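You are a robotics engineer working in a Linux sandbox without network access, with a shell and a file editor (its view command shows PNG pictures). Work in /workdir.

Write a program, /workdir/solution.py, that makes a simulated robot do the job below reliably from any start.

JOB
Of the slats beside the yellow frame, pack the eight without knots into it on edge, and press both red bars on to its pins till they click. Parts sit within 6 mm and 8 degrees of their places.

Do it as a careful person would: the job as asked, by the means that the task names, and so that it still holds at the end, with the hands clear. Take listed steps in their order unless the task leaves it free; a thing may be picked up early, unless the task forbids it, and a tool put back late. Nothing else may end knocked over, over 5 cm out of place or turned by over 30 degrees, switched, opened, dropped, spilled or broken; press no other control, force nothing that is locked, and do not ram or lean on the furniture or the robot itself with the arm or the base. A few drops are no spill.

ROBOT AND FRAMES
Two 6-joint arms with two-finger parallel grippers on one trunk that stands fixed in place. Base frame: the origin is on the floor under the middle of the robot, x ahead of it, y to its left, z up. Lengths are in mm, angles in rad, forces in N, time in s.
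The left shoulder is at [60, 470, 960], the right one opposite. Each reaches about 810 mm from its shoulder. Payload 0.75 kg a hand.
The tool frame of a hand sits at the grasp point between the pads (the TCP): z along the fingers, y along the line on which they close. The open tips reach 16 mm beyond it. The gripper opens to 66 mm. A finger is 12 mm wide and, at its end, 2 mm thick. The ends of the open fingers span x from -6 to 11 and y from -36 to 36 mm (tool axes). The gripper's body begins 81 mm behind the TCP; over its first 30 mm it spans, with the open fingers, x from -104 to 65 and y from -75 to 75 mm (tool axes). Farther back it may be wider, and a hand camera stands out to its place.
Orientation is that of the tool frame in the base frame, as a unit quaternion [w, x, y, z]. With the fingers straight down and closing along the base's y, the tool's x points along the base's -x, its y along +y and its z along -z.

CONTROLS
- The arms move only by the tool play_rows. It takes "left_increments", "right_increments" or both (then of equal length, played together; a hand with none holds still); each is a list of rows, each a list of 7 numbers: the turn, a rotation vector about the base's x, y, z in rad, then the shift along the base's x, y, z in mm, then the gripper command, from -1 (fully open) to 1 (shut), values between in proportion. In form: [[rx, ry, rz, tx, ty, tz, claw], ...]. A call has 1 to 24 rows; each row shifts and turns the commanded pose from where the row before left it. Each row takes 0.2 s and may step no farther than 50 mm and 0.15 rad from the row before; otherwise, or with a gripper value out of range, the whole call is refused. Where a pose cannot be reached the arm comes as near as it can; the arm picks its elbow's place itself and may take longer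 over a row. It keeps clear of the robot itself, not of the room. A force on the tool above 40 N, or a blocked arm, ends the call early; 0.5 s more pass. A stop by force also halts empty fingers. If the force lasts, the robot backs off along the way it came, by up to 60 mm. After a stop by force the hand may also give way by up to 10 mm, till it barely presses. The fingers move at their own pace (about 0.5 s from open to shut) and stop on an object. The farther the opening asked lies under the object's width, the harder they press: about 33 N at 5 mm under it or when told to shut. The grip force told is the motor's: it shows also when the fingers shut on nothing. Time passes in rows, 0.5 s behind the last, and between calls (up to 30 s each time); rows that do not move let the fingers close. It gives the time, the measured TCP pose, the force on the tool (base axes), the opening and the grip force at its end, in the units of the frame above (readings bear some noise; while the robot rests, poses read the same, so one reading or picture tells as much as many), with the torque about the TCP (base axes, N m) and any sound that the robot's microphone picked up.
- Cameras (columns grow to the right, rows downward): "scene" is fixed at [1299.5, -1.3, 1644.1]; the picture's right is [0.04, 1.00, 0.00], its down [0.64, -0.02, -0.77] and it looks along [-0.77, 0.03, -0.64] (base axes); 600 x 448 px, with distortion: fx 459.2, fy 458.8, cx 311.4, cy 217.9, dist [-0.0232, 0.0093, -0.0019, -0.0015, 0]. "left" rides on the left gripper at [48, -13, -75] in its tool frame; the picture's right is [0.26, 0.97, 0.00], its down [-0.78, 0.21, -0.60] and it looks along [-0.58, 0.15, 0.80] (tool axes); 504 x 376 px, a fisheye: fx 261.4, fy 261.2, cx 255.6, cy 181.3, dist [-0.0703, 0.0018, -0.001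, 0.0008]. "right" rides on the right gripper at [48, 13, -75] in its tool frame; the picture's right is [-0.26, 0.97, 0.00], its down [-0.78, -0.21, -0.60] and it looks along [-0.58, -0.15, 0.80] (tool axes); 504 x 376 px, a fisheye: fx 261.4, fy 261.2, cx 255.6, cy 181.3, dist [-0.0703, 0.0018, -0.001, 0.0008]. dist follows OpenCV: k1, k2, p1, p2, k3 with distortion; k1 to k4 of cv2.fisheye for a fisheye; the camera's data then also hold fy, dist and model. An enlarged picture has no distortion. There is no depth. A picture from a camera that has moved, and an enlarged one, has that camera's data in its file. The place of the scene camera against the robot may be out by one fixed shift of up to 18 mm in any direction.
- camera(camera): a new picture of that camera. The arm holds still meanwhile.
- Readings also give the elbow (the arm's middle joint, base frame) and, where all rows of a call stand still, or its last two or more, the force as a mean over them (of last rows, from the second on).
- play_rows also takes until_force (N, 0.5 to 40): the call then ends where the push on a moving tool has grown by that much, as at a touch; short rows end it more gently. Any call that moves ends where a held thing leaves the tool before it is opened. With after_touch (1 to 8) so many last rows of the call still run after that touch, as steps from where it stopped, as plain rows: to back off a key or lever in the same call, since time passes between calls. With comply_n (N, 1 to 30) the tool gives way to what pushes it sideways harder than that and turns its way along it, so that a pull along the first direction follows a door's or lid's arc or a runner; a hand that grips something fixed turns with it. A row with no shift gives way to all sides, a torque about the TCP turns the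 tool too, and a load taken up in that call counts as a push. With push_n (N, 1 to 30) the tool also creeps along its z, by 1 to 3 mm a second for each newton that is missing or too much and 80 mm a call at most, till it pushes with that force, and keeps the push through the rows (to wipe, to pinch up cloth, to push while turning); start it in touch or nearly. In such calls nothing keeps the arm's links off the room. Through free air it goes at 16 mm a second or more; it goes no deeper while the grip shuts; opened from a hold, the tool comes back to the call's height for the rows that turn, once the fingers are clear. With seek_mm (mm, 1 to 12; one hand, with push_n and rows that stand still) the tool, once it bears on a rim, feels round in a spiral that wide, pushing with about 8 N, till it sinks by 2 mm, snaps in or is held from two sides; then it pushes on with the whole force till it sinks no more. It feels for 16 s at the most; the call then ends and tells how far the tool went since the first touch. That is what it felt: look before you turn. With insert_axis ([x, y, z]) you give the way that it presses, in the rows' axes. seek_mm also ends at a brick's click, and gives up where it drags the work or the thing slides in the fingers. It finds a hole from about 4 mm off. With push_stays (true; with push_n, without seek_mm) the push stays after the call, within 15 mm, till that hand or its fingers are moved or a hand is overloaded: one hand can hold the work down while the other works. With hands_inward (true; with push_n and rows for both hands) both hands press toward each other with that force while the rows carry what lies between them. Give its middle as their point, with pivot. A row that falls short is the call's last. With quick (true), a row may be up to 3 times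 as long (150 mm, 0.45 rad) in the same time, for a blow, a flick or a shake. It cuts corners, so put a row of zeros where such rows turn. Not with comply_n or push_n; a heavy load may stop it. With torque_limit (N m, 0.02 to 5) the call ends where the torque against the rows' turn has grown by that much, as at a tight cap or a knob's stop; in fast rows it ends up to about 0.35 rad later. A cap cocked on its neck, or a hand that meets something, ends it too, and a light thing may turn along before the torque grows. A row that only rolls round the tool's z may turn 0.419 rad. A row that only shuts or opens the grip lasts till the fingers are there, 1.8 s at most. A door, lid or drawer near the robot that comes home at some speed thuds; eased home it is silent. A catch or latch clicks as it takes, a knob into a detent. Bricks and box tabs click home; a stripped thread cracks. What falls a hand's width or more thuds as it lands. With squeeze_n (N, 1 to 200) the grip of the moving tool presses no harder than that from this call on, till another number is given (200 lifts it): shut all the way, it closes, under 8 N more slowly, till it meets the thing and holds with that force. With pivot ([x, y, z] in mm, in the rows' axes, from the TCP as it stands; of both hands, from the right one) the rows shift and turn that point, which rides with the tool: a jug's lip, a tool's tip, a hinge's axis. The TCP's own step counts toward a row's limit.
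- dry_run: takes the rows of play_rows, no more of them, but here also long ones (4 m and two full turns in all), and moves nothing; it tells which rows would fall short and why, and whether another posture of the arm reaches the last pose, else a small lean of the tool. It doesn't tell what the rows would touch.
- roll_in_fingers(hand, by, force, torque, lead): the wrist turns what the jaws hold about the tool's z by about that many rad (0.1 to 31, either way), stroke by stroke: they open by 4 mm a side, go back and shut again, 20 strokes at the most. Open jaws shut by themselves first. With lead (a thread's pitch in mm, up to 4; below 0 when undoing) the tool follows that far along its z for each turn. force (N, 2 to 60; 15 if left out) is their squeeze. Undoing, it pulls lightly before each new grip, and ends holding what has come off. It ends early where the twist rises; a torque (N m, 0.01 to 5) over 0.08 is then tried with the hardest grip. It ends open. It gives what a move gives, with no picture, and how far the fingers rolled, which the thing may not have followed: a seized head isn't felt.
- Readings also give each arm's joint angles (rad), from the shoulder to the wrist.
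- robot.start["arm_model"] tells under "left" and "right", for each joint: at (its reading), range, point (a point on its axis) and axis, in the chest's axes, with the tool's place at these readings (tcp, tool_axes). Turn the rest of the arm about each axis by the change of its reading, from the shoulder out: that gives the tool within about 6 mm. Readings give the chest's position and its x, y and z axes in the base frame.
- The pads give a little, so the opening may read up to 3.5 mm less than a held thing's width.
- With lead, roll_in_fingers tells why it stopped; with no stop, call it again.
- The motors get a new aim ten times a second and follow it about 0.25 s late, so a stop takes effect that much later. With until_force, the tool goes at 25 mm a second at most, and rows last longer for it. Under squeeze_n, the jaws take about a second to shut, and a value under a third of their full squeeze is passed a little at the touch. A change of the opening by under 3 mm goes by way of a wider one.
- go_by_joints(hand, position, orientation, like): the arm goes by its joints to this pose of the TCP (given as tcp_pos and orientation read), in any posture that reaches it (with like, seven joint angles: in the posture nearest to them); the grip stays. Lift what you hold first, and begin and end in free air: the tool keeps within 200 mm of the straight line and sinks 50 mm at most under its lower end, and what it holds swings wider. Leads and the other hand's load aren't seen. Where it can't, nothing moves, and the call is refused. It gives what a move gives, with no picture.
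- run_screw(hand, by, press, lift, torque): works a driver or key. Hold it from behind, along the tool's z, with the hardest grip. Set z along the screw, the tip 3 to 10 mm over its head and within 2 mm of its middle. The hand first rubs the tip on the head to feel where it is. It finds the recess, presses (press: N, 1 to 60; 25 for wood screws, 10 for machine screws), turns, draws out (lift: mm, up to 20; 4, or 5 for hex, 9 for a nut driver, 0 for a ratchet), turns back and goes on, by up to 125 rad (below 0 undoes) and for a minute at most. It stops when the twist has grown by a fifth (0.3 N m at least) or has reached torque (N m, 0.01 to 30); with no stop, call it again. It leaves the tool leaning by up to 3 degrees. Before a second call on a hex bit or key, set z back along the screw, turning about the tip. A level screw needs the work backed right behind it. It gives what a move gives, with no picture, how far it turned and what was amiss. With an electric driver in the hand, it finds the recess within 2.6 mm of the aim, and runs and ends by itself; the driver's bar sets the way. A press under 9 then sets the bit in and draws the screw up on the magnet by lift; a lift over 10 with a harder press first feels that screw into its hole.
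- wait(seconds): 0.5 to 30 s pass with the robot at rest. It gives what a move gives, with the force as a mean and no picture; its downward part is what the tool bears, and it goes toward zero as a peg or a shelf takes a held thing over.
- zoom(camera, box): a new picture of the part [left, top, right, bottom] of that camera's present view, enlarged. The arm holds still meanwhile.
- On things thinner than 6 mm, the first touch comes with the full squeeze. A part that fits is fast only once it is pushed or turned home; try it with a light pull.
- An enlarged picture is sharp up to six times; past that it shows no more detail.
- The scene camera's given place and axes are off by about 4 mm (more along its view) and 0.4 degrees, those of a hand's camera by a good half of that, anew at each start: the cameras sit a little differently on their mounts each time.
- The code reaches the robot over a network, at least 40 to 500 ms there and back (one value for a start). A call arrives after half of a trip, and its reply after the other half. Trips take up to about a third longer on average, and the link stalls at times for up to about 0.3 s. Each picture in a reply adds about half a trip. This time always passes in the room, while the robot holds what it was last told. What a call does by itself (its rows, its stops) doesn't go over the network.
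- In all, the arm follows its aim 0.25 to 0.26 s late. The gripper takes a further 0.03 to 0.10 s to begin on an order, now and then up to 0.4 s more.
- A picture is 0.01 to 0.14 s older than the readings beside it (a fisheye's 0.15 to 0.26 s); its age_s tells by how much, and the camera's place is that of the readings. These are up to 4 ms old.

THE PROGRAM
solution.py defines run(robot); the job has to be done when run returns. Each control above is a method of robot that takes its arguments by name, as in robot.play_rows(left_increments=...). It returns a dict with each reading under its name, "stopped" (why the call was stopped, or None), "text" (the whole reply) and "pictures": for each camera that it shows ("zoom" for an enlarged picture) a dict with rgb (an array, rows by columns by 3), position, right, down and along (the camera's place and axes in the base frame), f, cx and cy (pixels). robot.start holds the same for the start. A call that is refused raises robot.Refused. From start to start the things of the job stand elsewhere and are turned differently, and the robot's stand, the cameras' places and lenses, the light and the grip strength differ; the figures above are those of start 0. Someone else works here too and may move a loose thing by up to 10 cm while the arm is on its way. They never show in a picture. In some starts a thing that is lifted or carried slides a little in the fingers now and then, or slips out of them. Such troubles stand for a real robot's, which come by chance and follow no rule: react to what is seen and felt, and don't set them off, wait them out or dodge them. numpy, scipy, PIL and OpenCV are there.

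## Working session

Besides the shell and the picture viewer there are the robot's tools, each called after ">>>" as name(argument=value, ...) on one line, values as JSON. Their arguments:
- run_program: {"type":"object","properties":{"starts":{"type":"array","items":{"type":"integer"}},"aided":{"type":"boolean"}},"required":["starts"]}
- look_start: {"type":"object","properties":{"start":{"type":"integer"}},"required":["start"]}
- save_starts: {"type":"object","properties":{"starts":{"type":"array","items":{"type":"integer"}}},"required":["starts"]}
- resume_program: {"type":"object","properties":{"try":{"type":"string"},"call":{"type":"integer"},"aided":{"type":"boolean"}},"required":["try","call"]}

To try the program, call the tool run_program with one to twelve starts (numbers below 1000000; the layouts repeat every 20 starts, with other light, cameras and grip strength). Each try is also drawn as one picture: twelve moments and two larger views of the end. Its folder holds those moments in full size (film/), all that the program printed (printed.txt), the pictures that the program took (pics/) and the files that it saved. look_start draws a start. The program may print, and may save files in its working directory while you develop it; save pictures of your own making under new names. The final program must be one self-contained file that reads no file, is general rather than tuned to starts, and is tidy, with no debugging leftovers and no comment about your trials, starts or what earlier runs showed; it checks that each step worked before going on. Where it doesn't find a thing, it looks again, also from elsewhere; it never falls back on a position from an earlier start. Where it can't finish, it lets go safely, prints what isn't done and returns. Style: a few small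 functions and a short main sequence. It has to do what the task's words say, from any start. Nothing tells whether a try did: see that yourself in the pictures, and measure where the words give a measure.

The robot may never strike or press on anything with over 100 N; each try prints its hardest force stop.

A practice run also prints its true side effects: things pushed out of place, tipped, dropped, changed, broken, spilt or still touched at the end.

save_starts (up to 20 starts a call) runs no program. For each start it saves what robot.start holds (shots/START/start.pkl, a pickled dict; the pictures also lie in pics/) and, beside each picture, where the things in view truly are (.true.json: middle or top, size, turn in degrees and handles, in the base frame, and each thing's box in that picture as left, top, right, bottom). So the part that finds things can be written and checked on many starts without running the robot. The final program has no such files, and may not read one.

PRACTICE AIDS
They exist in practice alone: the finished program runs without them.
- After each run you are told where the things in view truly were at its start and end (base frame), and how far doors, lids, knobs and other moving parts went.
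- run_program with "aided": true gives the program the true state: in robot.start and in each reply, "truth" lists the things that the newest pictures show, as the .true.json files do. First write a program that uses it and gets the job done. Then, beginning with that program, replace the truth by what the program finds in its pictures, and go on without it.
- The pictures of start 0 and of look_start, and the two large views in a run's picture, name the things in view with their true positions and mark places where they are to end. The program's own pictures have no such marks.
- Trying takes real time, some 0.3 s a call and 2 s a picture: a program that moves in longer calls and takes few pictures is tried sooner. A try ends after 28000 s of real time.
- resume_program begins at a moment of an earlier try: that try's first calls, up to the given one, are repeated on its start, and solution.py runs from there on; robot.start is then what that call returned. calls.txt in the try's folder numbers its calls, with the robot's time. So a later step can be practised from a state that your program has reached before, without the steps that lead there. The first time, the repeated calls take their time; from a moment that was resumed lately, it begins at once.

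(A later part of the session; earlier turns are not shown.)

```bash
cd /workdir && cat src/*.py
```

```text
"""Packs the eight slats without knots into the yellow frame, on edge, and clips both red bars on to its pins.

One arm picks a part up and hands it to the other, which so gets it the right way round and places it. Before each fine
move the outlines of the parts are fitted to the pictures; that corrects both their poses and the arms' readings.
"""
import functools
import itertools

import cv2
import numpy as np
from numpy.linalg import inv, norm
from scipy.linalg import block_diag
from scipy.spatial.transform import Rotation


# ---------------------------------------------------------------- poses (4 x 4 matrices, mm and rad)

def rx(a):
    return np.array([[1, 0, 0], [0, np.cos(a), -np.sin(a)], [0, np.sin(a), np.cos(a)]])


def ry(a):
    return np.array([[np.cos(a), 0, np.sin(a)], [0, 1, 0], [-np.sin(a), 0, np.cos(a)]])


def rz(a):
    return np.array([[np.cos(a), -np.sin(a), 0], [np.sin(a), np.cos(a), 0], [0, 0, 1]])


def pose(position=(0, 0, 0), axes=np.eye(3)):
    T = np.zeros((*np.broadcast_shapes(np.shape(position)[:-1], np.shape(axes)[:-2]), 4, 4))
    T[..., :3, :3], T[..., :3, 3], T[..., 3, 3] = axes, position, 1
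    return T


def apply(T, points):
    return np.asarray(points) @ T[:3, :3].T + T[:3, 3]


def nudged(T, step):
    """T turned about its own origin by step[:3] and shifted by step[3:], both in the outer axes."""
    return pose(T[:3, 3] + step[3:], cv2.Rodrigues(np.array(step[:3], float))[0] @ T[:3, :3])


def shifted(T, shift):
    return pose(shift) @ T


def step_between(A, B):
    return np.r_[Rotation.from_matrix(B[:3, :3] @ A[:3, :3].T).as_rotvec(), B[:3, 3] - A[:3, 3]]


def spread(turn, shift):
    """A covariance for step_between() from standard deviations, one number or three for each half."""
    return np.diag(np.r_[np.broadcast_to(turn, 3), np.broadcast_to(shift, 3)] ** 2.0)


class Trouble(Exception):
    """A step did not work."""


# ---------------------------------------------------------------- the parts

def yellow(rgb):
    return np.clip(((rgb[..., :2].min(-1) - rgb[..., 2]) / (rgb.sum(-1) + 30) - 0.09) / 0.05, 0, 1)


def red(rgb):
    return np.clip(((rgb[..., 0] - rgb[..., 1:].max(-1)) / (rgb.sum(-1) + 30) - 0.14) / 0.08, 0, 1)


def wood(rgb):
    warm = (rgb[..., 0] - rgb[..., 2] + np.clip(rgb[..., 0] - 190, 0, 40)) / (rgb.sum(-1) + 30)
    return np.clip(warm / 0.03, 0, 1) * np.clip((rgb[..., 0] - 60) / 30, 0, 1) * (1 - yellow(rgb)) * (1 - red(rgb))


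class Solid:
    """A part made of boxes, with its colour, the radius of its edges and points along them, at least so many each."""

    def __init__(self, boxes, colour, radius=0, at_least=1):
        self.boxes, self.colour, self.radius = np.sort(np.array(boxes, float), axis=1), colour, radius
        self.size = np.ptp(self.boxes.reshape(-1, 3), axis=0)
        self.corners = np.array([c for box in self.boxes for c in itertools.product(*box.T)])
        rows = []
        for box, axis, u, v in itertools.product(self.boxes, range(3), (0, 1), (0, 1)):
            along, a, b = np.roll(np.eye(3), -axis, axis=0)
            count = max(at_least, int(np.ptp(box @ along) / 3.5))
            for t in (np.arange(count) + 0.5) / count:
                point = (box[0] + t * (box[1] - box[0])) * along + box[u] * a + box[v] * b
                rows.append([point, along, (2 * u - 1) * a + (2 * v - 1) * b])
        self.edges = np.array(rows).transpose(1, 0, 2)

    def hit(self, eye, points, until=np.inf):
        """Which rays from the eye through these points meet the solid (before until, 1 being the point)."""
        t = (self.boxes[None] - eye) / (points - eye + 1e-9)[:, None, None]
        enter, leave = t.min(2).max(-1), t.max(2).min(-1)
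        return ((enter < leave) & (leave > 0) & (enter < until)).any(1)

    def distance(self, points):
        """How near these points come to the solid; below zero where one is inside."""
        beyond = np.maximum(self.boxes[:, 0] - points[:, None], points[:, None] - self.boxes[:, 1])
        return (norm(np.maximum(beyond, 0), axis=-1) + np.minimum(beyond.max(-1), 0)).min()

    def outline(self, eye):
        """Points of the outline as seen from the eye, its direction there and its outward normal."""
        points, along, outward = self.edges
        normal = np.cross(points - eye, along)
        normal *= (np.sign((normal * outward).sum(1)) / (norm(normal, axis=1) + 1e-9))[:, None]
        keep = ~self.hit(eye, points + 1.2 * normal) & self.hit(eye, points - 0.3 * normal)
        return (points + self.radius * (normal - outward))[keep], along[keep], normal[keep]


def block(length, width, height, colour, radius=0):
    half = np.array([length, width, height]) / 2
    return Solid([[-half, half]], colour, radius, at_least=14)


# Slats and bars have their origin in the middle. The frame has it on the table, with x along the packed slats.
SLAT, BAR = block(220, 50, 15, wood, radius=1), block(164, 24, 16, red)
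BED, GAP, POST_TOP, PIN_TOP, PIN_X = 15, 124, 66, 80, 68
FRAME = Solid([box for s in (1, -1) for box in (
    [[s * 56.5, -78, 0], [s * 80, 78, BED]],
    [[-114, s * 38, 0], [114, s * 62, 5]],
    [[s * 114, -62, 0], [s * 117, 62, 29.5]],
    [[58.3, s * 62.2, BED], [77.7, s * 78, POST_TOP]],
    [[-58.3, s * 62.2, BED], [-77.7, s * 78, POST_TOP]])], yellow)
PINS = Solid([[[x - 4, y - 4, POST_TOP], [x + 4, y + 4, PIN_TOP]] for x in (-PIN_X, PIN_X) for y in (-70, 70)], None)
FOOTPRINT = Solid([[[-117, -62, -20], [117, 62, 40]], [[-80, -78, -20], [80, 78, 40]]], None)
ROBOT_BASE = Solid([[[0, -700, 700], [185, 700, 855]]], None)
FOREARM = Solid([[[-42, -42, -330], [42, 42, 42]]], None)


@functools.cache
def hand_shape(opening, fingers_only=False):
    """The room that a hand takes up, in its tool frame: body, camera, block, and the fingers as stepped wedges."""
    boxes = [] if fingers_only else [[[-35, -75, -112], [35, 75, -81]], [[-35, -45, -200], [35, 45, -112]],
                                     [[35, -36, -115], [68, 36, -72]], [[-104, -22, -140], [-35, 22, -98]]]
    for side, back in itertools.product((1, -1), np.arange(0, 90, 10)):
        wide, inner, outer = min(7 + 0.36 * back, 32), 0.11 * back, min(3 + 0.3 * back, 25)
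        boxes.append([[-wide, side * (opening / 2 + inner), 16 - back], [wide, side * (opening / 2 + outer), 6 - back]])
    return Solid(boxes, None)


def clearance(solid, T, other, place):
    """The distance between two solids at these poses."""
    between = inv(place) @ T
    return min(other.distance(apply(between, solid.edges[0][::3])),
               solid.distance(apply(inv(between), other.edges[0][::3])))


def overlaps(solid, T, others):
    """Whether a solid at this pose reaches well into one of the others, given as (solid, pose)."""
    core = apply(T, (solid.edges[0] - 7 * solid.edges[2])[::3] * [0.95, 1, 1])
    return any(other.distance(apply(inv(place), core)) < 0 for other, place in others)


def same_spot(A, B):
    return norm(A[:3, 3] - B[:3, 3]) < 12


def shapes(parts):
    return [(part.solid, part.place()) for part in parts]


class Part:
    """A solid with its pose and the doubt in it: in the room, or in the frame of what holds it."""

    def __init__(self, solid, T, doubt, holder=None):
        self.solid, self.pose, self.doubt, self.holder, self.knots = solid, T, doubt, holder, 0

    def place(self, trial={}):
        T = nudged(self.pose, trial[self]) if self in trial else self.pose
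        return self.holder.place(trial) @ T if self.holder else T

    def corners(self):
        return apply(self.place(), self.solid.corners)

    def correct(self, step):
        self.pose = nudged(self.pose, step)

    def drift(self):
        """The doubt that is added before each look: a part slides between the pads or on what bears it."""
        if self.holder and not isinstance(self.holder, Part):
            return spread([0.002, 0.04, 0.002], [2, 0.1, 2])
        return spread([0.0005, 0.0005, 0.02], [2, 2, 0.1])

# ---------------------------------------------------------------- pictures

CONTRAST = np.array([[0.15, 0.15, 0.15], [0.6, 0, -0.6], [0.35, -0.7, 0.35]]).T


def white_balance(picture):
    """Gains that take a strong colour cast out. The dark parts of a picture are mostly the robot, which is grey."""
    rgb = picture["rgb"][picture["rgb"].max(-1) > 15].astype(float)
    dark = rgb[rgb.sum(1) < np.percentile(rgb.sum(1), 25)]
    cast = np.log(dark.mean(0) / dark.mean())
    return np.exp(np.clip(cast, -0.04, 0.08) - cast)


class View:
    """A picture with its camera's data."""

    def __init__(self, picture, gains=1):
        self.data, self.rgb = picture, np.minimum(picture["rgb"] * gains, 255).astype(np.float32)
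        axes = np.array([picture["right"], picture["down"], picture["along"]], float).T
        self.pose = pose(picture["position"], Rotation.from_matrix(axes).as_matrix())

    def pixels(self, points):
        """Where points, given in the camera's frame, show."""
        d, k = self.data, self.data.get("dist")
        if d.get("model") == "fisheye":
            r = norm(points[..., :2], axis=-1, keepdims=True) + 1e-9
            t = np.arctan2(r, points[..., 2:])
            xy = points[..., :2] / r * t * np.polyval([*k[::-1], 1], t * t)
        else:
            xy = points[..., :2] / np.maximum(points[..., 2:], 1)
            if k is not None:
                q = np.minimum((xy * xy).sum(-1, keepdims=True), 2)
                xy = xy * (1 + k[0] * q + k[1] * q * q + 2 * (xy @ [k[3], k[2]])[..., None]) + q * [k[3], k[2]]
        return xy * [d["f"], d.get("fy", d["f"])] + [d["cx"], d["cy"]]

    def project(self, points):
        return self.pixels(apply(inv(self.pose), points))

    def colours(self, uv):
        uv = uv.astype(np.float32)
        return cv2.remap(self.rgb, uv[..., 0], uv[..., 1], cv2.INTER_LINEAR)

    def shows(self, uv, margin=0):
        return ((uv > margin) & (uv < np.array(self.rgb.shape[1::-1]) - 1 - margin)).all(-1)

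    def off_centre(self, points):
        uv = self.project(points)
        return np.where(self.shows(uv), norm(uv / self.rgb.shape[1::-1] - 0.5, axis=-1), np.inf)


def in_sight(eye, points, hidden_by, until=1):
    """Which points none of these solids, given as (solid, pose), hides from the eye."""
    free = np.ones(len(points), bool)
    for solid, place in hidden_by:
        free &= ~solid.hit(apply(inv(place), eye), apply(inv(place), points), until)
    return free


def match_outline(view, solid, T, reach, hidden_by):
    """Looks for the outline of a solid, expected at T in the camera's frame, up to reach pixels to both sides.

    Gives the outline's points that are in sight, the picture's normals there and the edge found for each (or nan).
    """
    eye = inv(T)[:3, 3]
    points, along, normal = solid.outline(eye)
    uv = view.pixels(apply(T, points))
    keep = view.shows(uv, 4)
    keep &= in_sight(eye, points + 2 * normal, hidden_by) & in_sight(eye, points - 2 * normal, hidden_by)
    points, along, normal, uv = points[keep], along[keep], normal[keep], uv[keep]
    if not len(points):
        return points, uv, uv
    tangent = view.pixels(apply(T, points + along)) - uv
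    tangent /= norm(tangent, axis=1, keepdims=True) + 1e-9
    across = tangent[:, ::-1] * [1, -1]
    across *= np.sign(((view.pixels(apply(T, points + normal)) - uv) * across).sum(1, keepdims=True))
    steps = np.arange(-reach - 3, reach + 3.1, 0.5)
    line = uv[:, None] + steps[:, None] * across[:, None]
    rgb = sum(view.colours(line + s * tangent[:, None]) for s in (-1.5, 0, 1.5)) / 3
    slope = norm((rgb[:, 8:-4] - rgb[:, 4:-8]) @ CONTRAST, axis=-1)
    inside, outside = solid.colour(rgb[:, :-12]), solid.colour(rgb[:, 12:])
    peak = (slope >= np.roll(slope, 1, 1)) & (slope >= np.roll(slope, -1, 1))
    valid = (rgb[:, 12:].max(-1) > 8) & peak
    backed = ~in_sight(eye, points - 1.5 * normal, [one for one in hidden_by if one[0].colour is solid.colour], np.inf)
    strength = np.minimum(slope, np.where(backed, 8, 40)[:, None]) * (1 - 0.6 * np.abs(outside - backed[:, None]))
    score = valid * strength * inside * np.exp(-0.5 * (steps[6:-6] / reach) ** 2)
    row, best = np.arange(len(uv)), score[:, 1:-1].argmax(1) + 1
    a, b, c = (slope[row, best + i] for i in (-1, 0, 1))
    offset = steps[6:-6][best] + 0.25 * np.clip((c - a) / (2 * b - a - c + 1e-6), -1, 1)
    offset[score[row, best] < 2] = np.nan
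    clear = view.colours(uv[None] - 2 * across[None])[0].max(-1) > 60
    keep = clear | np.isfinite(offset)
    return points[keep], across[keep], (uv + offset[:, None] * across)[keep]


def fit(sights, expected, covariance, reach):
    """Finds the unknowns x that lay the outlines of solids on the edges in pictures.

    A sight is (view, solid, place, hidden_by): place(x) is the solid's pose in the camera's frame, hidden_by lists
    (solid, pose in the first one's frame). Gives x, its covariance and, for each sight, the outline's points in
    sight and which of them lie on an edge.
    """
    x, prior = expected, inv(covariance)
    probes = np.diag(np.sqrt(np.diag(covariance))) * 0.01
    for reach in np.geomspace(reach, 2.5, int(3 + 2.5 * np.log(reach / 2.5))):
        rows, found = [], []
        for view, solid, place, hidden_by in sights:
            points, across, edge = match_outline(view, solid, place(x), reach, hidden_by)
            errors = [((edge - view.pixels(apply(place(x + p), points))) * across).sum(1) for p in (0, *probes)]
            rows.append(np.c_[errors[0], (errors[0] - errors[1:]).T / np.diag(probes)])
            found.append((points, np.abs(errors[0]) < 1.3))
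        rows = np.vstack(rows)
        rows = rows[np.isfinite(rows[:, 0])]
        error, jacobian, dx = rows[:, 0], rows[:, 1:], 0 * x
        for _ in range(6):
            weight = 1 / (1 + ((error - jacobian @ dx) / (reach / 5)) ** 2) / (1 + reach / 2) ** 2
            information = jacobian.T @ (jacobian * weight[:, None]) + prior
            dx = np.linalg.solve(information, jacobian.T @ (weight * error) - prior @ (x - expected))
        x = x + dx
    return x, inv(information), found


def at_ends(solid, found):
    """Which points of the outline at a solid's two ends lie on edges."""
    return np.concatenate([on_edge[np.abs(points[:, 0]) > solid.size[0] / 2 - 1.5] for points, on_edge in found])


def borne_out(solid, found, strictly):
    """Whether enough of a solid's outline lies on edges; strictly, also in each picture and at its ends."""
    on_edge = np.concatenate([some for _, some in found])
    groups = [on_edge, at_ends(solid, found), *(some for _, some in found)]
    enough = [group.sum() > 0.45 * len(group) - 6 for group in groups]
    return len(on_edge) > 40 and all(enough) if strictly else enough[0]


def locate(views, solid, T, covariance, reach, hidden_by):
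    """The pose of a solid near T, and the share of its outline that was found in the picture that shows it worst.

    The first picture is the scene camera's. A second is from a hand, whose pose may be a little off.
< truncated lines 326-1090 >
...nch, arm):
    """Where the frame should stand so that the arm reaches the places that are left in it; None if it may stay."""
    steps = np.array(list(itertools.product(np.arange(-0.2, 0.21, 0.1), range(0, -81, -20), range(0, 141, 20))))
    places = pose(bench.frame.pose[:3, 3] + steps[:, [1, 2, 2]] * [1, arm.side, 0],
                  [rz(turn) @ bench.frame.pose[:3, :3] for turn in steps[:, 0]])
    costs = 0.004 * norm(steps * [150, 1, 1], axis=1) + (2.5 if bench.packed else 0.7) * (np.abs(steps).max(1) > 1e-6)
    costs += rate(arm, places @ next_slot(bench, 0), middle_grips(SLAT))[0]
    costs += rate(arm, places @ seat(arm.side, PIN_X + 12), middle_grips(BAR))[0]
    for index in np.argsort(costs):
        T = places[index]
        if np.abs(steps[index]).max() < 1e-6:
            return None
        if T[0, 3] > bench.row - 22 and all(clearance(FRAME, T, part.solid, part.pose) > 15 for part in bench.loose):
            return T


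def plan_rest(bench, arm):
    """The tool's pose that sets its load down on a free spot in the row of parts."""
    part, options, around = arm.load, [], shapes(bench.loose) + [(FOOTPRINT, bench.frame.pose)]
    along = np.arange(bench.first_spots[0], bench.first_spots[-1], 10)
    for y, turn, roll in itertools.product(along, (0, np.pi), np.arange(4) * np.pi / 2):
        T = arm.raised(pose([bench.row, y, 0], rz(turn) @ rx(roll)) @ inv(part.pose), bench.table + 1)
        cost = arm.strain(T) + arm.strain(shifted(T, [0, 0, 85])) + 20 * (1 + T[2, 2]) ** 2
        if cost < 20:
            room = min(clearance(part.solid, T @ part.pose, *one) for one in around)
            options.append((cost + 20 / max(room, 0.5) + crowding(bench, arm.width + 10, T, bench.loose), T))
    return min(options, key=lambda option: option[0], default=(0, arm.taken_at))[1]


# ---------------------------------------------------------------- the steps

def slide_clear(bench, arm, part, G):
    """If a part lies flat and too near another for this grip, slides it away with the fingertips pressed on it."""
    def room(shift):
        fingers, around = hand_shape(span(part.solid, G) + 9, True), {bench.frame, *bench.loose} - {part}
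        return min(clearance(fingers, shifted(part.pose, shift) @ G, *one) for one in shapes(around))

    shift = max((y * part.pose[:3, 1] for y in (-16, 16)), key=room)
    if upper_side(part.pose) is FACE and not bench.is_raised(part) and room(np.zeros(3)) < 1.5 < room(shift):
        arm.opening = 12
        arm.travel(shifted(part.pose @ G, [0, 0, 60]), bench.level)
        bench.look([arm], [part])
        arm.settle(shifted(part.pose @ G, [0, 0, 17]), 2)
        arm.press(5, shift)
        arm.withdraw()
        part.pose, part.doubt = shifted(part.pose, shift), spread([0.003, 0.003, 0.04], [3, 5, 1])


def pick(bench, arm, part, G):
    """Picks a loose part up with this grip. After one that lay on others, all of them have to be found anew."""
    def tool(height):
        return part.pose @ shifted(G, -height * upper_side(part.pose)[:, 2])

    arm.opening = span(part.solid, G) + 9
    arm.travel(tool(70), bench.level)
    bench.look([arm], [part])
    arm.move(tool(34))
    bench.look([arm], [part], 8)
    arm.settle(tool(18 + 6 * (upper_side(part.pose) is EDGE)))
    arm.move(tool(0), 5)
    bench.look([arm], [part], 6)
    bench.surveyed &= not bench.is_raised(part)
    arm.take(part, G)
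    bench.loose.remove(part)
    arm.move(shifted(arm.place(), [0, 0, 30]))


def lay_down(bench, arm):
    """Puts what a hand holds back on the table."""
    T = plan_rest(bench, arm)
    arm.travel(shifted(T, [0, 0, 25]), bench.level)
    arm.play([np.r_[0, 0, 0, 0, 0, -4]] * 7, until_force=10)
    arm.open(min(66, arm.width + 10))
    arm.withdraw()


def hand_over(bench, giver, taker, grips, place):
    """Passes the giver's load, which is on its way to this place in the frame, to the taker."""
    part, plans = giver.load, []
    on_edge = span(part.solid, grips[0][1]) < 20
    for alike in [part.pose @ pose(axes=turn(np.pi)) for turn in ((rz, rx, ry) if on_edge else (rz,))] + [part.pose]:
        part.pose = alike
        cost, G = second_grip(part.solid, inv(alike), grips)
        more, T = plan_meeting(bench, giver, taker, G, bench.frame.pose @ place)
        plans.append((cost + more, T, G, alike))
    _, T, G, part.pose = min(plans, key=lambda plan: plan[0])
    giver.travel(T @ inv(part.pose), bench.level)
    taker.opening = min(66, span(part.solid, G) + 20)
    taker.travel(part.place() @ G @ back(70), part.corners()[:, 2].max() + 15)
    bench.look([taker, giver], [part])
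    taker.settle(part.place() @ G @ back(22), 2)
    bench.look([taker], [part], 8)
    taker.settle(part.place() @ G)
    taker.take(part, G)
    giver.open(min(66, giver.width + 16))
    giver.move(giver.place() @ back(70))
    bench.park(giver)


def fetch(bench, part, place):
    """Brings a part into the placer's hand, gripped so that it reaches this place in the frame."""
    placer, helper = bench.placer, bench.helper
    relay = [(0, grip(part.solid, FACE, -0.27 * part.solid.size[0], 0.6, depth=21))]

    def last_grips():
        T = bench.frame.pose @ place
        return [(min(rate(placer, T, [(cost, G)])[0], 50 + cost) + crowding(bench, span(part.solid, G) + 6, T @ G), G)
                for cost, G in middle_grips(part.solid)]

    if not part.holder:
        side, least = upper_side(part.pose), min(cost for cost, _ in last_grips())
        ways = [(helper, end_grips(part.solid, side, last_grips())),
                (placer, end_grips(part.solid, side, [(1 + least, relay[0][1])]))]
        ways += [(placer, last_grips())] * int((side is EDGE) == (part.solid is SLAT) and least < 5)
        plans = [(*plan_pick(bench, arm, part, grips), arm) for arm, grips in ways]
        _, part.pose, G, arm = min(plans, key=lambda plan: plan[0])
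        slide_clear(bench, arm, part, G)
        pick(bench, arm, part, G)
    if part.holder is placer and (abs(inv(part.pose)[0, 3]) > 25 or part.pose[2, 2] > 0.5):
        hand_over(bench, placer, helper, relay, place)
    if part.holder is helper:
        draw_frame_near(bench)
        hand_over(bench, helper, placer, last_grips(), place)


def draw_frame_near(bench):
    """Draws the frame by its nearest post, if the placer would not reach the places that are left in it."""
    arm, frame, post = bench.placer, bench.frame, block(19.4, 15.8, 2 * POST_TOP, yellow)
    grips = [(0.6 * lean, pose([-PIN_X, arm.side * 70, 0]) @ grip(post, FACE, 0, lean, depth=30)) for lean in LEANS]
    for _ in range(3 if len(bench.packed) < 7 else 0):
        goal = plan_frame(bench, arm)
        if goal is None:
            return
        G = grips[rate(arm, frame.pose, grips)[1]][1]
        bench.park(bench.helper)
        arm.opening = 36
        arm.travel(shifted(frame.pose @ G, [0, 0, 60]), bench.level)
        bench.look([arm], bench.built)
        arm.settle(frame.pose @ G, 2)
        arm.shut(post.size[1])
        arm.settle(goal @ G, 3, 4)
        arm.take_aim()
        arm.open(36)
        arm.move(shifted(arm.place(), [0, 0, 60]))
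        frame.pose, frame.doubt = goal, spread([0.003, 0.003, 0.04], [5, 5, 1])
        bench.look([arm], bench.built, 25)
        bench.park(arm)


def guide(bench, slat):
    """Gives the tool's pose that holds the slat at a gap from the pack's face, at a height and a tilt."""
    return lambda *where: bench.frame.pose @ next_slot(bench, *where) @ inv(slat.pose)


def let_go(bench, slat, place):
    """Opens the fingers from a slat that is to stand at this place in the frame, and sees that it does."""
    arm = bench.placer
    arm.open(20)
    slat.holder, slat.pose, slat.doubt = bench.frame, place, spread(0.02, 2)
    arm.move(shifted(arm.place(), [0, 0, 50]), 5)
    arm.open(66)
    bench.look([arm], [slat, *bench.built], 10)
    if bench.miss(slat, place)[2] > 6:
        raise Trouble("a slat does not stand on the frame's bed")


def stand(bench, slat):
    """Stands a slat on the frame's bed, with room for a finger between it and the pack."""
    arm, tool, gap = bench.placer, guide(bench, slat), min(19, GAP - 19 - 15 * len(bench.packed))
    fetch(bench, slat, next_slot(bench, gap))
    arm.travel(tool(gap - 5, 76), bench.level)
    bench.look([arm], [slat, *bench.built])
    arm.settle(tool(gap - 5, 60), 2)
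    arm.move(tool(gap - 3, 26))
    bench.look([arm], [slat, *bench.built], 6)
    arm.settle(tool(gap - 1, 19))
    arm.settle(tool(gap, 0), 1, 4)
    bench.look([arm], [slat, *bench.built], 6)
    if bench.miss(slat, next_slot(bench, gap))[2] > 7:
        raise Trouble("a slat does not go down into the frame")
    let_go(bench, slat, next_slot(bench, gap))


def close_up(bench, slat):
    """Pushes a standing slat, low down, till it is against the pack's face."""
    arm, side, home = bench.placer, bench.placer.side, next_slot(bench, 0)

    def tips(gap):
        return bench.frame.pose @ pose([0, bench.face + side * (17 + gap), BED + 16])

    G = pushers(side)[rate(arm, tips(0), pushers(side))[1]][1]
    for beyond in 2.5, 4, 5.5:
        gap = bench.miss(slat, home)[1]
        arm.opening = 0
        arm.travel(shifted(tips(gap + 8) @ G, [0, 0, 55]), bench.level)
        arm.settle(tips(gap + 8) @ G, 2)
        arm.move(tips(-beyond) @ G, 3)
        arm.move(tips(8) @ G)
        arm.move(shifted(tips(8) @ G, [0, 0, 65]))
        slat.pose, slat.doubt = shifted(home, [slat.pose[0, 3], 0, 0]), spread(0.02, 2)
        arm.open(66)
        bench.look([arm], [slat, *bench.built], 10)
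        if bench.miss(slat, home)[1] < 3.5:
            return
    raise Trouble("a slat does not close up to the pack")


def tuck_in(bench, slat):
    """Puts the last slat into the gap: tilted, so that one edge goes in first, then upright, and lets it slide home."""
    arm, tool, tilt = bench.placer, guide(bench, slat), -0.33
    fetch(bench, slat, next_slot(bench, 0, 30, tilt))
    arm.travel(tool(4, 76, tilt), bench.level)
    bench.look([arm], [slat, *bench.built])
    arm.settle(tool(4, 58, tilt))
    bench.look([arm], [slat, *bench.built], 6)
    arm.settle(tool(5, 55, tilt))
    arm.move(tool(5, 44, tilt), 3)
    arm.move(tool(0, 44, tilt), 2)
    arm.move(tool(0.5, 38, tilt / 2), 3)
    bench.look([arm], [slat, *bench.built], 6)
    if bench.miss(slat, next_slot(bench, 0, 38, tilt / 2))[2] > 9:
        raise Trouble("the last slat does not go into the gap")
    height = 28 - apply(inv(slat.pose), [[-6, 0, 16], [6, 0, 16]])[:, 1].min()
    arm.move(tool(2, height), 4)
    for _ in range(3):
        bench.look([arm], [slat, *bench.built], 6)
        if bench.miss(slat, next_slot(bench, 2, height))[::2].max() < 2:
            break
        arm.settle(tool(2, height))
    let_go(bench, slat, next_slot(bench, 2))


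def stands_in_frame(bench, slat):
    """Whether a loose slat stands in the frame already, upright or leaning on the pack; if so, that is noted."""
    leeway = [0.31, 0.04, 0.2, 8, GAP - 15 * len(bench.packed) - 5, 4]
    for turn in np.eye(3), rx(np.pi), ry(np.pi), rz(np.pi):
        T = inv(bench.frame.pose) @ slat.place() @ pose(axes=turn)
        if not slat.holder and (np.abs(step_between(next_slot(bench, 0, 0, -0.19), T)) < leeway).all():
            slat.holder, slat.pose = bench.frame, T
            bench.loose.remove(slat)
            return True
    return False


def pack(bench, slat):
    """Adds a slat to the pack."""
    last = len(bench.packed) == 7
    if not stands_in_frame(bench, slat):
        (tuck_in if last else stand)(bench, slat)
    if not last:
        close_up(bench, slat)
    slat.pose = pose(slat.pose[:3, 3] * [1, 1, 0] + [0, 0, BED + 25.5], rx(np.pi / 2))
    bench.set_packed([*bench.packed, slat])
    bench.park(bench.placer)


def press_on(bench, bar, place):
    """Sets the placer's bar on the pins at this place in the frame and presses it; tells whether it clicked."""
    def tool(height):
        return bench.frame.pose @ shifted(place, [0, 0, height]) @ inv(bar.pose)

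    arm = bench.placer
    arm.travel(tool(34), bench.level)
    bench.look([arm], [bar, *bench.built])
    arm.settle(tool(19))
    bench.look([arm], [bar, *bench.built], 6)
    arm.settle(tool(17), 0.7)
    arm.clicked = False
    arm.move(tool(4), 3)
    for force, options in (10, {}), (12, {"seek_mm": 5}), (20, {}):
        if not arm.clicked:
            arm.press(force, **options)
    return arm.clicked


def clip(bench, bar):
    """Clips a bar on the far pins, or else on the near ones. One that goes down without a click is turned over."""
    arm, place = bench.placer, seat(bench.placer.side, -PIN_X if bench.clipped else PIN_X)
    for turned in False, True:
        fetch(bench, bar, place)
        if press_on(bench, bar, place):
            break
        if turned or bench.miss(bar, place)[2] > 5:
            raise Trouble("a bar does not click")
        arm.withdraw()
        bar.pose = bar.pose @ pose(axes=FACE)
    arm.open(40)
    bar.holder, bar.pose, bar.doubt = bench.frame, place, spread(0.003, 0.5)
    bench.clipped.append(bar)
    arm.withdraw()
    bench.park(arm)


def next_part(bench):
    """The part that is in a hand; else one that lies on something; else the one nearest to the frame."""
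    parts = [arm.load for arm in bench.arms if arm.load] or bench.usable()
    if not parts:
        raise Trouble("the next part is not found")
    beside = bench.frame.pose[1, 3] + 30 * bench.placer.side
    bench.current = min(parts, key=lambda part: (not bench.is_raised(part), abs(part.pose[1, 3] - beside)))
    return bench.current


def clear_hands(bench, empty):
    """Takes the hands out of whatever they were at; if they are to be empty, they put down what they hold."""
    for arm in sorted(bench.arms, key=lambda arm: bool(arm.load)):
        if not arm.load:
            arm.open(min(66, max(arm.width + 6, 20)))
        arm.withdraw()
    for arm in sorted(bench.arms, key=lambda arm: bool(arm.load)):
        if arm.load and empty:
            lay_down(bench, arm)
        bench.park(arm)


def run(robot):
    """Adds one part after the other. After a failure it clears the hands, finds the parts anew and tries again."""
    bench, failures = Bench(robot), 0
    while failures < 12:
        try:
            if failures:
                clear_hands(bench, empty=failures > 1)
            if len(bench.clipped) == 2 or failures > 9:
                break
            if not bench.surveyed:
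                bench.survey(failures)
            part = next_part(bench)
            (pack if part.solid is SLAT else clip)(bench, part)
            failures = 0
        except (Trouble, robot.Refused) as trouble:
            print(f"A step failed: {trouble}.")
            bench.surveyed, failures = False, failures + 1
    if len(bench.clipped) < 2:
        print(f"Not done: only {len(bench.packed)} of 8 slats are packed and {len(bench.clipped)} of 2 bars are on.")
```

```bash
cd /workdir && grep -n "has_colour" -A14 src/*.py | head -90; cat build.sh
```

```text
src/30_vision.py:245:def has_colour(view, solid, T, hidden_by):
src/30_vision.py-246-    """Whether a picture shows a part's colour all along the middle of its upper side, where that is in sight."""
src/30_vision.py-247-    points, axis = np.outer(np.linspace(-0.48, 0.48, 25), solid.size * [1, 0, 0]), 1 + np.abs(T[2, 1:3]).argmax()
src/30_vision.py-248-    points[:, axis] = np.sign(T[2, axis]) * solid.size[axis] / 2
src/30_vision.py-249-    uv, free = view.project(apply(T, points)), in_sight(view.pose[:3, 3], apply(T, points), hidden_by)
src/30_vision.py-250-    return (free & view.shows(uv) & (solid.colour(view.colours(uv[None])[0]) < 0.2)).sum() < 5
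src/30_vision.py-251-
src/30_vision.py-252-
src/30_vision.py-253-def find_strays(views, solid, starts, table, hidden_by):
src/30_vision.py-254-    """Yields (merit, part) for what both pictures show near these poses; tilt and height count against a part."""
src/30_vision.py-255-    for start in starts:
src/30_vision.py-256-        for evidence, share, T in stray_fits(views, solid, start, hidden_by):
src/30_vision.py-257-            part, height = Part(solid, T, spread([0.1, 0.1, 0.02], 3)), T[2, 3] - table
src/30_vision.py-258-            if evidence > 0.7 + height / 1000 and part.corners()[:, 2].min() > table - 8:
src/30_vision.py:259:                if has_colour(views[0], solid, T, hidden_by):
src/30_vision.py-260-                    yield share - 0.2 * np.arccos(min(1, np.abs(T[2, :3]).max())) - min(height, 22) / 1000, part
src/30_vision.py-261-
src/30_vision.py-262-
src/30_vision.py-263-def look_alike(view, one, other):
src/30_vision.py-264-    """Whether two parts of a kind cover the same place in a picture, but for a shift along them."""
src/30_vision.py-265-    (a, b), ends = (view.project(apply(part.pose, [[-80, 0, 0], [80, 0, 0]])) @ [1, 1j] for part in (one, other))
src/30_vision.py-266-    offsets = (ends - (a + b) / 2) / (b - a)
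src/30_vision.py-267-    return one.solid is other.solid and abs(offsets.real.mean()) < 0.35 and np.abs(offsets.imag).max() < 0.11
src/30_vision.py-268-
src/30_vision.py-269-
src/30_vision.py-270-def knottiness(view, T, hidden_by):
src/30_vision.py-271-    """How much darker than the wood all round it the darkest spot on a slat's upper face is."""
src/30_vision.py-272-    grid = apply(T, np.dstack([*np.meshgrid(np.arange(-107, 108), np.arange(-22, 23)), np.full((45, 215), 7.5)]))
src/30_vision.py-273-    green = cv2.blur(view.colours(view.project(grid))[..., 1], (5, 5))
#!/bin/bash
# build.sh final | dev [extra.py [state.pkl]]
cd /workdir
cat src/*.py > solution.py
[ "$1" = final ] && exit
cat dev/hooks.py >> solution.py
[ -n "$3" ] && python -c "import zlib,base64;print('STATE=',base64.b64encode(zlib.compress(open('$3','rb').read())))" >> solution.py
[ -n "$2" ] && cat "$2" >> solution.py
python -m py_compile solution.py
```

```bash
cd /workdir && cat src/50_bench.py
```

```text
# ---------------------------------------------------------------- what is where

KNOTTY = 0.2


class Look:
    """Pictures of some parts, from some hands and enlarged from the scene camera, and the unknowns that they show."""

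    def __init__(self, bench, arms, parts):
        self.bench, self.parts = bench, parts
        self.eyes = [(bench.picture(arm.hand), arm) for arm in arms]
        self.eyes.append((bench.zoom(np.vstack([part.corners() for part in parts])), None))
        things = list(dict.fromkeys([*parts, *arms, *(part.holder for part in parts if part.holder)]))
        stops = np.cumsum([len(thing.doubt) for thing in things])
        self.unknowns = {thing: slice(stop - len(thing.doubt), stop) for thing, stop in zip(things, stops)}

    def sight(self, part, view, arm):
        def place(x):
            trial = {thing: x[index] for thing, index in self.unknowns.items()}
            return inv(arm.camera(trial) if arm else view.pose) @ part.place(trial)

        others = shapes({*self.bench.built, *self.parts} - {part})
        others += [shape for one in self.bench.arms for shape in one.shapes(own_view=one is arm)]
        return view, part.solid, place, [(solid, inv(part.place()) @ T) for solid, T in others]

    def attempt(self, reach, start, widen):
        """Fits the unknowns, starting from this pose of the first part, and with all drift widened by this factor.

        Gives a merit, the corrections and their covariance. The merit is 0 unless the parts are borne out; else it
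        tells how well the first one's ends match.
        """
        first, count = self.parts[0], len(self.eyes)
        doubt = block_diag(*(thing.doubt + widen ** 2 * thing.drift() for thing in self.unknowns))
        sights = [self.sight(part, *eye) for part in self.parts for eye in self.eyes]
        expected = np.pad(step_between(first.pose, start), (0, len(doubt) - 6))
        x, covariance, found = fit(sights, expected, doubt, reach * widen)
        holds = all(borne_out(part.solid, found[i * count:][:count], i == 0) for i, part in enumerate(self.parts))
        ends = at_ends(first.solid, found[:count])
        return holds * ((ends.sum() + 3) / (len(ends) + 3) - 0.05 * (norm(expected) > 1)), x, covariance

    def best(self, reach):
        """The best attempt. If need be, it tries the first part slid along itself, and then swung between the pads."""
        first = self.parts[0]
        attempts = [self.attempt(reach, first.pose, 1)]
        if attempts[0][0] < 0.82:
            attempts += [self.attempt(reach, first.pose @ pose([slide, 0, 0]), 1) for slide in (7, -7)]
        if not any(merit for merit, *_ in attempts):
            swings = (0, 0.15, -0.15, 0.3, -0.3) if first.holder in self.bench.arms else (0,)
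            attempts += [self.attempt(reach, pose(axes=ry(swing)) @ first.pose, 2.5) for swing in swings]
        return max(attempts, key=lambda attempt: attempt[0])


class Bench:
    """The arms and the parts, all in the frame of the scene camera's data."""

    def __init__(self, robot):
        self.robot, self.arms = robot, [Arm(robot, "left"), Arm(robot, "right")]
        self.scene = View(robot.start["pictures"]["scene"])
        self.gains = {camera: white_balance(picture) for camera, picture in robot.start["pictures"].items()}
        self.table, self.row, self.placer, self.helper = 800, None, None, None
        self.frame, self.pack, self.current, self.surveyed = None, None, None, False
        self.loose, self.packed, self.clipped, self.rejects, self.first_spots = [], [], [], [], []

    @property
    def level(self):
        """The height above which things are carried."""
        return 15 + max([self.table + PIN_TOP] + [part.corners()[:, 2].max() for part in self.loose])

    @property
    def built(self):
        """The frame and what is in and on it."""
        return [part for part in (self.frame, self.pack, *self.clipped) if part]

    @property
    def face(self):
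        """The y, in the frame, of the pack's face. The pack grows from the far side toward the placer."""
        return self.placer.side * (15 * len(self.packed) - GAP / 2)

    def is_raised(self, part):
        return part.pose[2, 3] > self.table + 12

    def to_do(self):
        """The kind of part that goes into the frame next, and how many of it are still needed."""
        return (SLAT, 8 - len(self.packed)) if len(self.packed) < 8 else (BAR, 2 - len(self.clipped))

    def usable(self):
        """The loose parts that may go in next. If there seem to be too many, those that lie flat are believed."""
        solid, count = self.to_do()
        parts = [part for part in self.loose if part.solid is solid and part.knots < KNOTTY]
        return sorted(parts, key=self.is_raised)[:count]

    def set_packed(self, slats):
        """Notes which slats stand in the frame; together they are one solid."""
        boxes = [apply(slat.pose, SLAT.boxes[0]) for slat in slats]
        self.packed = slats
        self.pack = Part(Solid(boxes, wood, SLAT.radius), np.eye(4), spread(0.001, 0.3), self.frame) if slats else None

    def miss(self, part, place):
        """How far a part's corners are at most from this place in the frame, along each of the frame's axes."""
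        return np.abs(apply(inv(self.frame.pose), part.corners()) - apply(place, part.solid.corners)).max(0)

    def picture(self, camera):
        return View(self.robot.camera(camera=camera)["pictures"][camera], self.gains[camera])

    def zoom(self, points):
        uv, size = self.scene.project(points), self.scene.rgb.shape[1::-1]
        box = np.clip([uv.min(0) - 8, uv.max(0) + 8], 0, size).astype(int)
        return View(self.robot.zoom(camera="scene", box=box.ravel().tolist())["pictures"]["zoom"], self.gains["scene"])

    def park(self, arm):
        """Takes a hand aside. One that holds something stays near where it took it, but not over the frame."""
        def cost(T):
            nearness = 200 - norm((T @ arm.load.pose - self.frame.pose)[:2, 3])
            return arm.strain(T) + 0.002 * norm(T - arm.taken_at) + 0.02 * max(0, nearness)

        spot = pose([240, arm.side * 400, self.table + 230], DOWN)
        if arm.load:
            spots = [arm.raised(shifted(arm.taken_at, [0, y, 0]), self.level) for y in range(-300, 301, 20)]
            spot = min(spots, key=cost)
        arm.travel(spot, self.level)

    def find_frame(self):
        """Finds the frame anew, and with it the height of the table."""
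        inside = [(part.solid, part.pose) for part in self.built[1:]]
        rough = find_frame(self.picture("scene"), self.table, inside)
        view = self.zoom(apply(rough, 1.2 * FRAME.corners))
        doubt = spread([0.005, 0.005, 0.1], [20, 20, 1 if self.frame else 20])
        T, share = locate([view], FRAME, rough, doubt, 14, [(solid, rough @ place) for solid, place in inside])
        if share < 0.45:
            raise Trouble("the frame is not found")
        self.frame = self.frame or Part(FRAME, T, None)
        self.frame.pose, self.frame.doubt, self.table = T, spread(0.003, 1), T[2, 3]

    def knots(self, view, solid, T):
        """How knotty a part is. A slat that had knots at first keeps them, though they may be covered now."""
        if solid is not SLAT or T[2, 3] > self.table + 18:
            return 0
        seen = knottiness(view, T, [*shapes(self.built + self.loose), (PINS, self.frame.pose)])
        return max([seen] + [one.knots for one in self.rejects if same_spot(one.pose, T)])

    def take_stock(self, views, strays, flat):
        """Lists the loose parts: the best of these strays, and those of the guesses for flat ones that hold true."""
        def view_of(T):
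            return min(views, key=lambda view: view.off_centre(T[:3, 3]))

        self.loose = []
        for _, part in sorted(strays, key=lambda stray: -stray[0]):
            if not (overlaps(part.solid, part.pose, shapes(self.built + self.loose))
                    or any(look_alike(self.scene, part, other) for other in self.loose)):
                part.knots = self.knots(view_of(part.pose), part.solid, part.pose)
                self.loose.append(part)
        for solid, guess in flat:
            known, view = shapes(self.built + self.loose), view_of(guess)
            poses, shares = locate_twice([view], solid, guess, spread([0.002, 0.002, 0.05], [5, 5, 1]), 6, known)
            part = Part(solid, poses[np.argmax(shares)], spread([0.003, 0.003, 0.01], [1, 1, 2]))
            part.knots = self.knots(view, solid, part.pose)
            if np.mean(shares) > (0.4 if part.knots > KNOTTY else 0.72):
                if not overlaps(solid, part.pose, [*known, (FOOTPRINT, self.frame.pose)]):
                    self.loose.append(part)

    def search(self, solid, y):
        """Gives (merit, part) for what a hand's camera and the scene camera both show near y, however it lies."""
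        arm, spot = max(self.arms, key=lambda arm: arm.side * y), np.array([self.row, y, self.table])
        posts = [pose(spot, rx(-arm.side * tilt)) @ pose([-130, 0, 260], DOWN) for tilt in (0, 0.15, 0.3, 0.45, 0.6)]
        arm.opening = 66
        arm.travel(next((T for T in posts if arm.strain(T) < 1), posts[-1]), self.level + 40)
        views = [self.zoom(spot + list(itertools.product((-170, 200), (-170, 170), (0, 90)))), self.picture(arm.hand)]
        views[1].pose, hidden_by = arm.camera(), [*shapes(self.built), (hand_shape(66, True), arm.place())]
        self.park(arm)
        starts = [*lying_guesses(views, solid, spot), *propped_guesses(views, solid, spot)]
        starts += [self.current.place()] if self.current else []
        return find_strays(views, solid, starts, self.table, hidden_by)

    def guess_flat(self):
        """Enlarged pictures of the row of parts, and (solid, pose) for what seems to lie flat in it."""
        centre = self.frame.pose[:3, 3] * [1, 0, 1]
        views = [self.zoom(centre + [[x, y + dy, 15] for x in (-260, 180) for dy in (-150, 150)])
                 for y in range(-650, 651, 260)]
        flat = [(solid, T) for solid in (SLAT, BAR)
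                for _, T in guesses(views, centre + [-300, -800, 0], (280, 800), solid)]
        self.row = self.row or np.median([T[0, 3] for _, T in flat[:8]] + [centre[0]])
        return views, [(solid, T) for solid, T in flat if -120 < T[0, 3] - self.row < 220]

    def find_loose(self, failures):
        """Finds the slats and bars.

        While it lacks some of the kind that is next, it searches: where the last one was, at the frame, then ever
        farther off. If any part is gone it makes the first of these searches, after failures in a row the first two.
        """
        before = [part for part in self.loose + self.rejects if not (part is self.current or self.is_raised(part))]
        (views, flat), strays, (solid, count) = self.guess_flat(), [], self.to_do()
        self.take_stock(views, strays, flat)
        unmoved = [part for part in self.loose if any(same_spot(part.pose, one.pose) for one in before)]
        at_least = 2 if failures > 1 else len(self.loose + self.packed + self.clipped) < len(self.first_spots)
        last = self.current.place()[1, 3] if self.current else 0
        spots = np.insert(last + np.array(sorted(range(-1300, 1301, 130), key=abs)), 1, self.frame.pose[1, 3])
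        for index, y in enumerate(spots + (45, -45, 0)[failures % 3] * (failures > 1)):
            lacking = len(self.usable()) < count and not any(map(self.is_raised, self.usable()))
            if abs(y) < 700 and (lacking or index < at_least):
                strays += [(merit, part) for merit, part in self.search(solid, y)
                           if not any(look_alike(self.scene, part, one) for one in unmoved)]
                self.take_stock(views, strays, flat)
        if not self.current:
            self.rejects = [part for part in self.loose if part.knots > KNOTTY]
            self.first_spots = sorted(part.pose[1, 3] for part in self.loose)

    def check_pack(self):
        """Strikes off the slats that have toppled from the pack's face, unless a part on top may hide them."""
        view = self.zoom(apply(self.frame.pose, 1.2 * FRAME.corners))
        while 0 < len(self.packed) < 8 and all(part.pose[2, 3] < self.table + POST_TOP - 5 for part in self.loose):
            _, shares = locate_twice([view], SLAT, self.packed[-1].place(), spread(0.005, 1.5), 5, shapes([self.frame]))
            if np.mean(shares) > 0.6:
                break
            self.set_packed(self.packed[:-1])

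    def survey(self, failures):
        """Takes the hands aside and finds the parts. The more failures in a row, the less is taken on trust."""
        for arm in sorted(self.arms, key=lambda arm: bool(arm.load)):
            if failures > 2:
                arm.errors, arm.doubt = arm.calibration
            self.park(arm)
        self.find_frame()
        if not self.placer:
            for arm in self.arms:
                self.calibrate(arm)
            self.helper, self.placer = sorted(self.arms, key=lambda arm: arm.side * self.frame.pose[1, 3])
        if not any(arm.load for arm in self.arms):
            self.find_loose(failures)
            self.surveyed = True
        if failures > 1 or any(overlaps(*one, [(FOOTPRINT, self.frame.pose)]) for one in shapes(self.loose)):
            self.check_pack()

    def look(self, arms, parts, reach=16):
        """Corrects the parts' poses and the arms' errors from new pictures, which have to bear the parts out."""
        look = Look(self, arms, parts)
        merit, x, covariance = look.best(reach)
        if not merit:
            raise Trouble("a part is not where it was expected")
        for thing, index in look.unknowns.items():
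            thing.correct(x[index])
            thing.doubt = covariance[index, index]

    def calibrate(self, arm):
        """Looks at the frame with the hand turned in different ways, which shows the arm's errors."""
        middle = self.frame.pose[:3, 3]
        way = middle - arm.shoulder[:3, 3]
        toward = rz(np.arctan2(way[1], way[0]))
        for short, lean, roll, reach in (170, 0.1, 0, 50), (130, 0.5, 1.3, 25), (60, 0.6, 2.5, 25):
            axes = toward @ ry(-lean) @ rz(-arm.side * roll) @ DOWN
            spots = [pose(middle + toward @ [-short - more, 0, 125], axes) for more in range(0, 300, 20)]
            arm.travel(next((T for T in spots if arm.strain(T) < 1), spots[-1]), self.level)
            self.look([arm], [self.frame], reach)
        arm.calibration = arm.errors, arm.doubt
        self.park(arm)
```

```bash
cd /workdir && sed -i 's/< 0.2)).sum() < 5$/< 0.2)).sum() < 8/' src/30_vision.py && ./build.sh final && python -m py_compile solution.py && awk 'length>120' solution.py | wc -l && wc -l solution.py && grep -n "print(\|open(\"\|truth\|#" solution.py; python -m pyflakes solution.py 2>&1 | head; cp solution.py /tmp/solution_036.py; rm -rf /tmp/src_036; cp -r src /tmp/src_036
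```

```text
0
1422 solution.py
16:# ---------------------------------------------------------------- poses (4 x 4 matrices, mm and rad)
62:# ---------------------------------------------------------------- the parts
118:# Slats and bars have their origin in the middle. The frame has it on the table, with x along the packed slats.
187:# ---------------------------------------------------------------- pictures
344:# ---------------------------------------------------------------- top views
488:# ---------------------------------------------------------------- an arm
712:# ---------------------------------------------------------------- what is where
968:# ---------------------------------------------------------------- choosing grips and poses
1118:# ---------------------------------------------------------------- the steps
1419:            print(f"A step failed: {trouble}.")
1422:        print(f"Not done: only {len(bench.packed)} of 8 slats are packed and {len(bench.clipped)} of 2 bars are on.")
python3.13: No module named pyflakes
```

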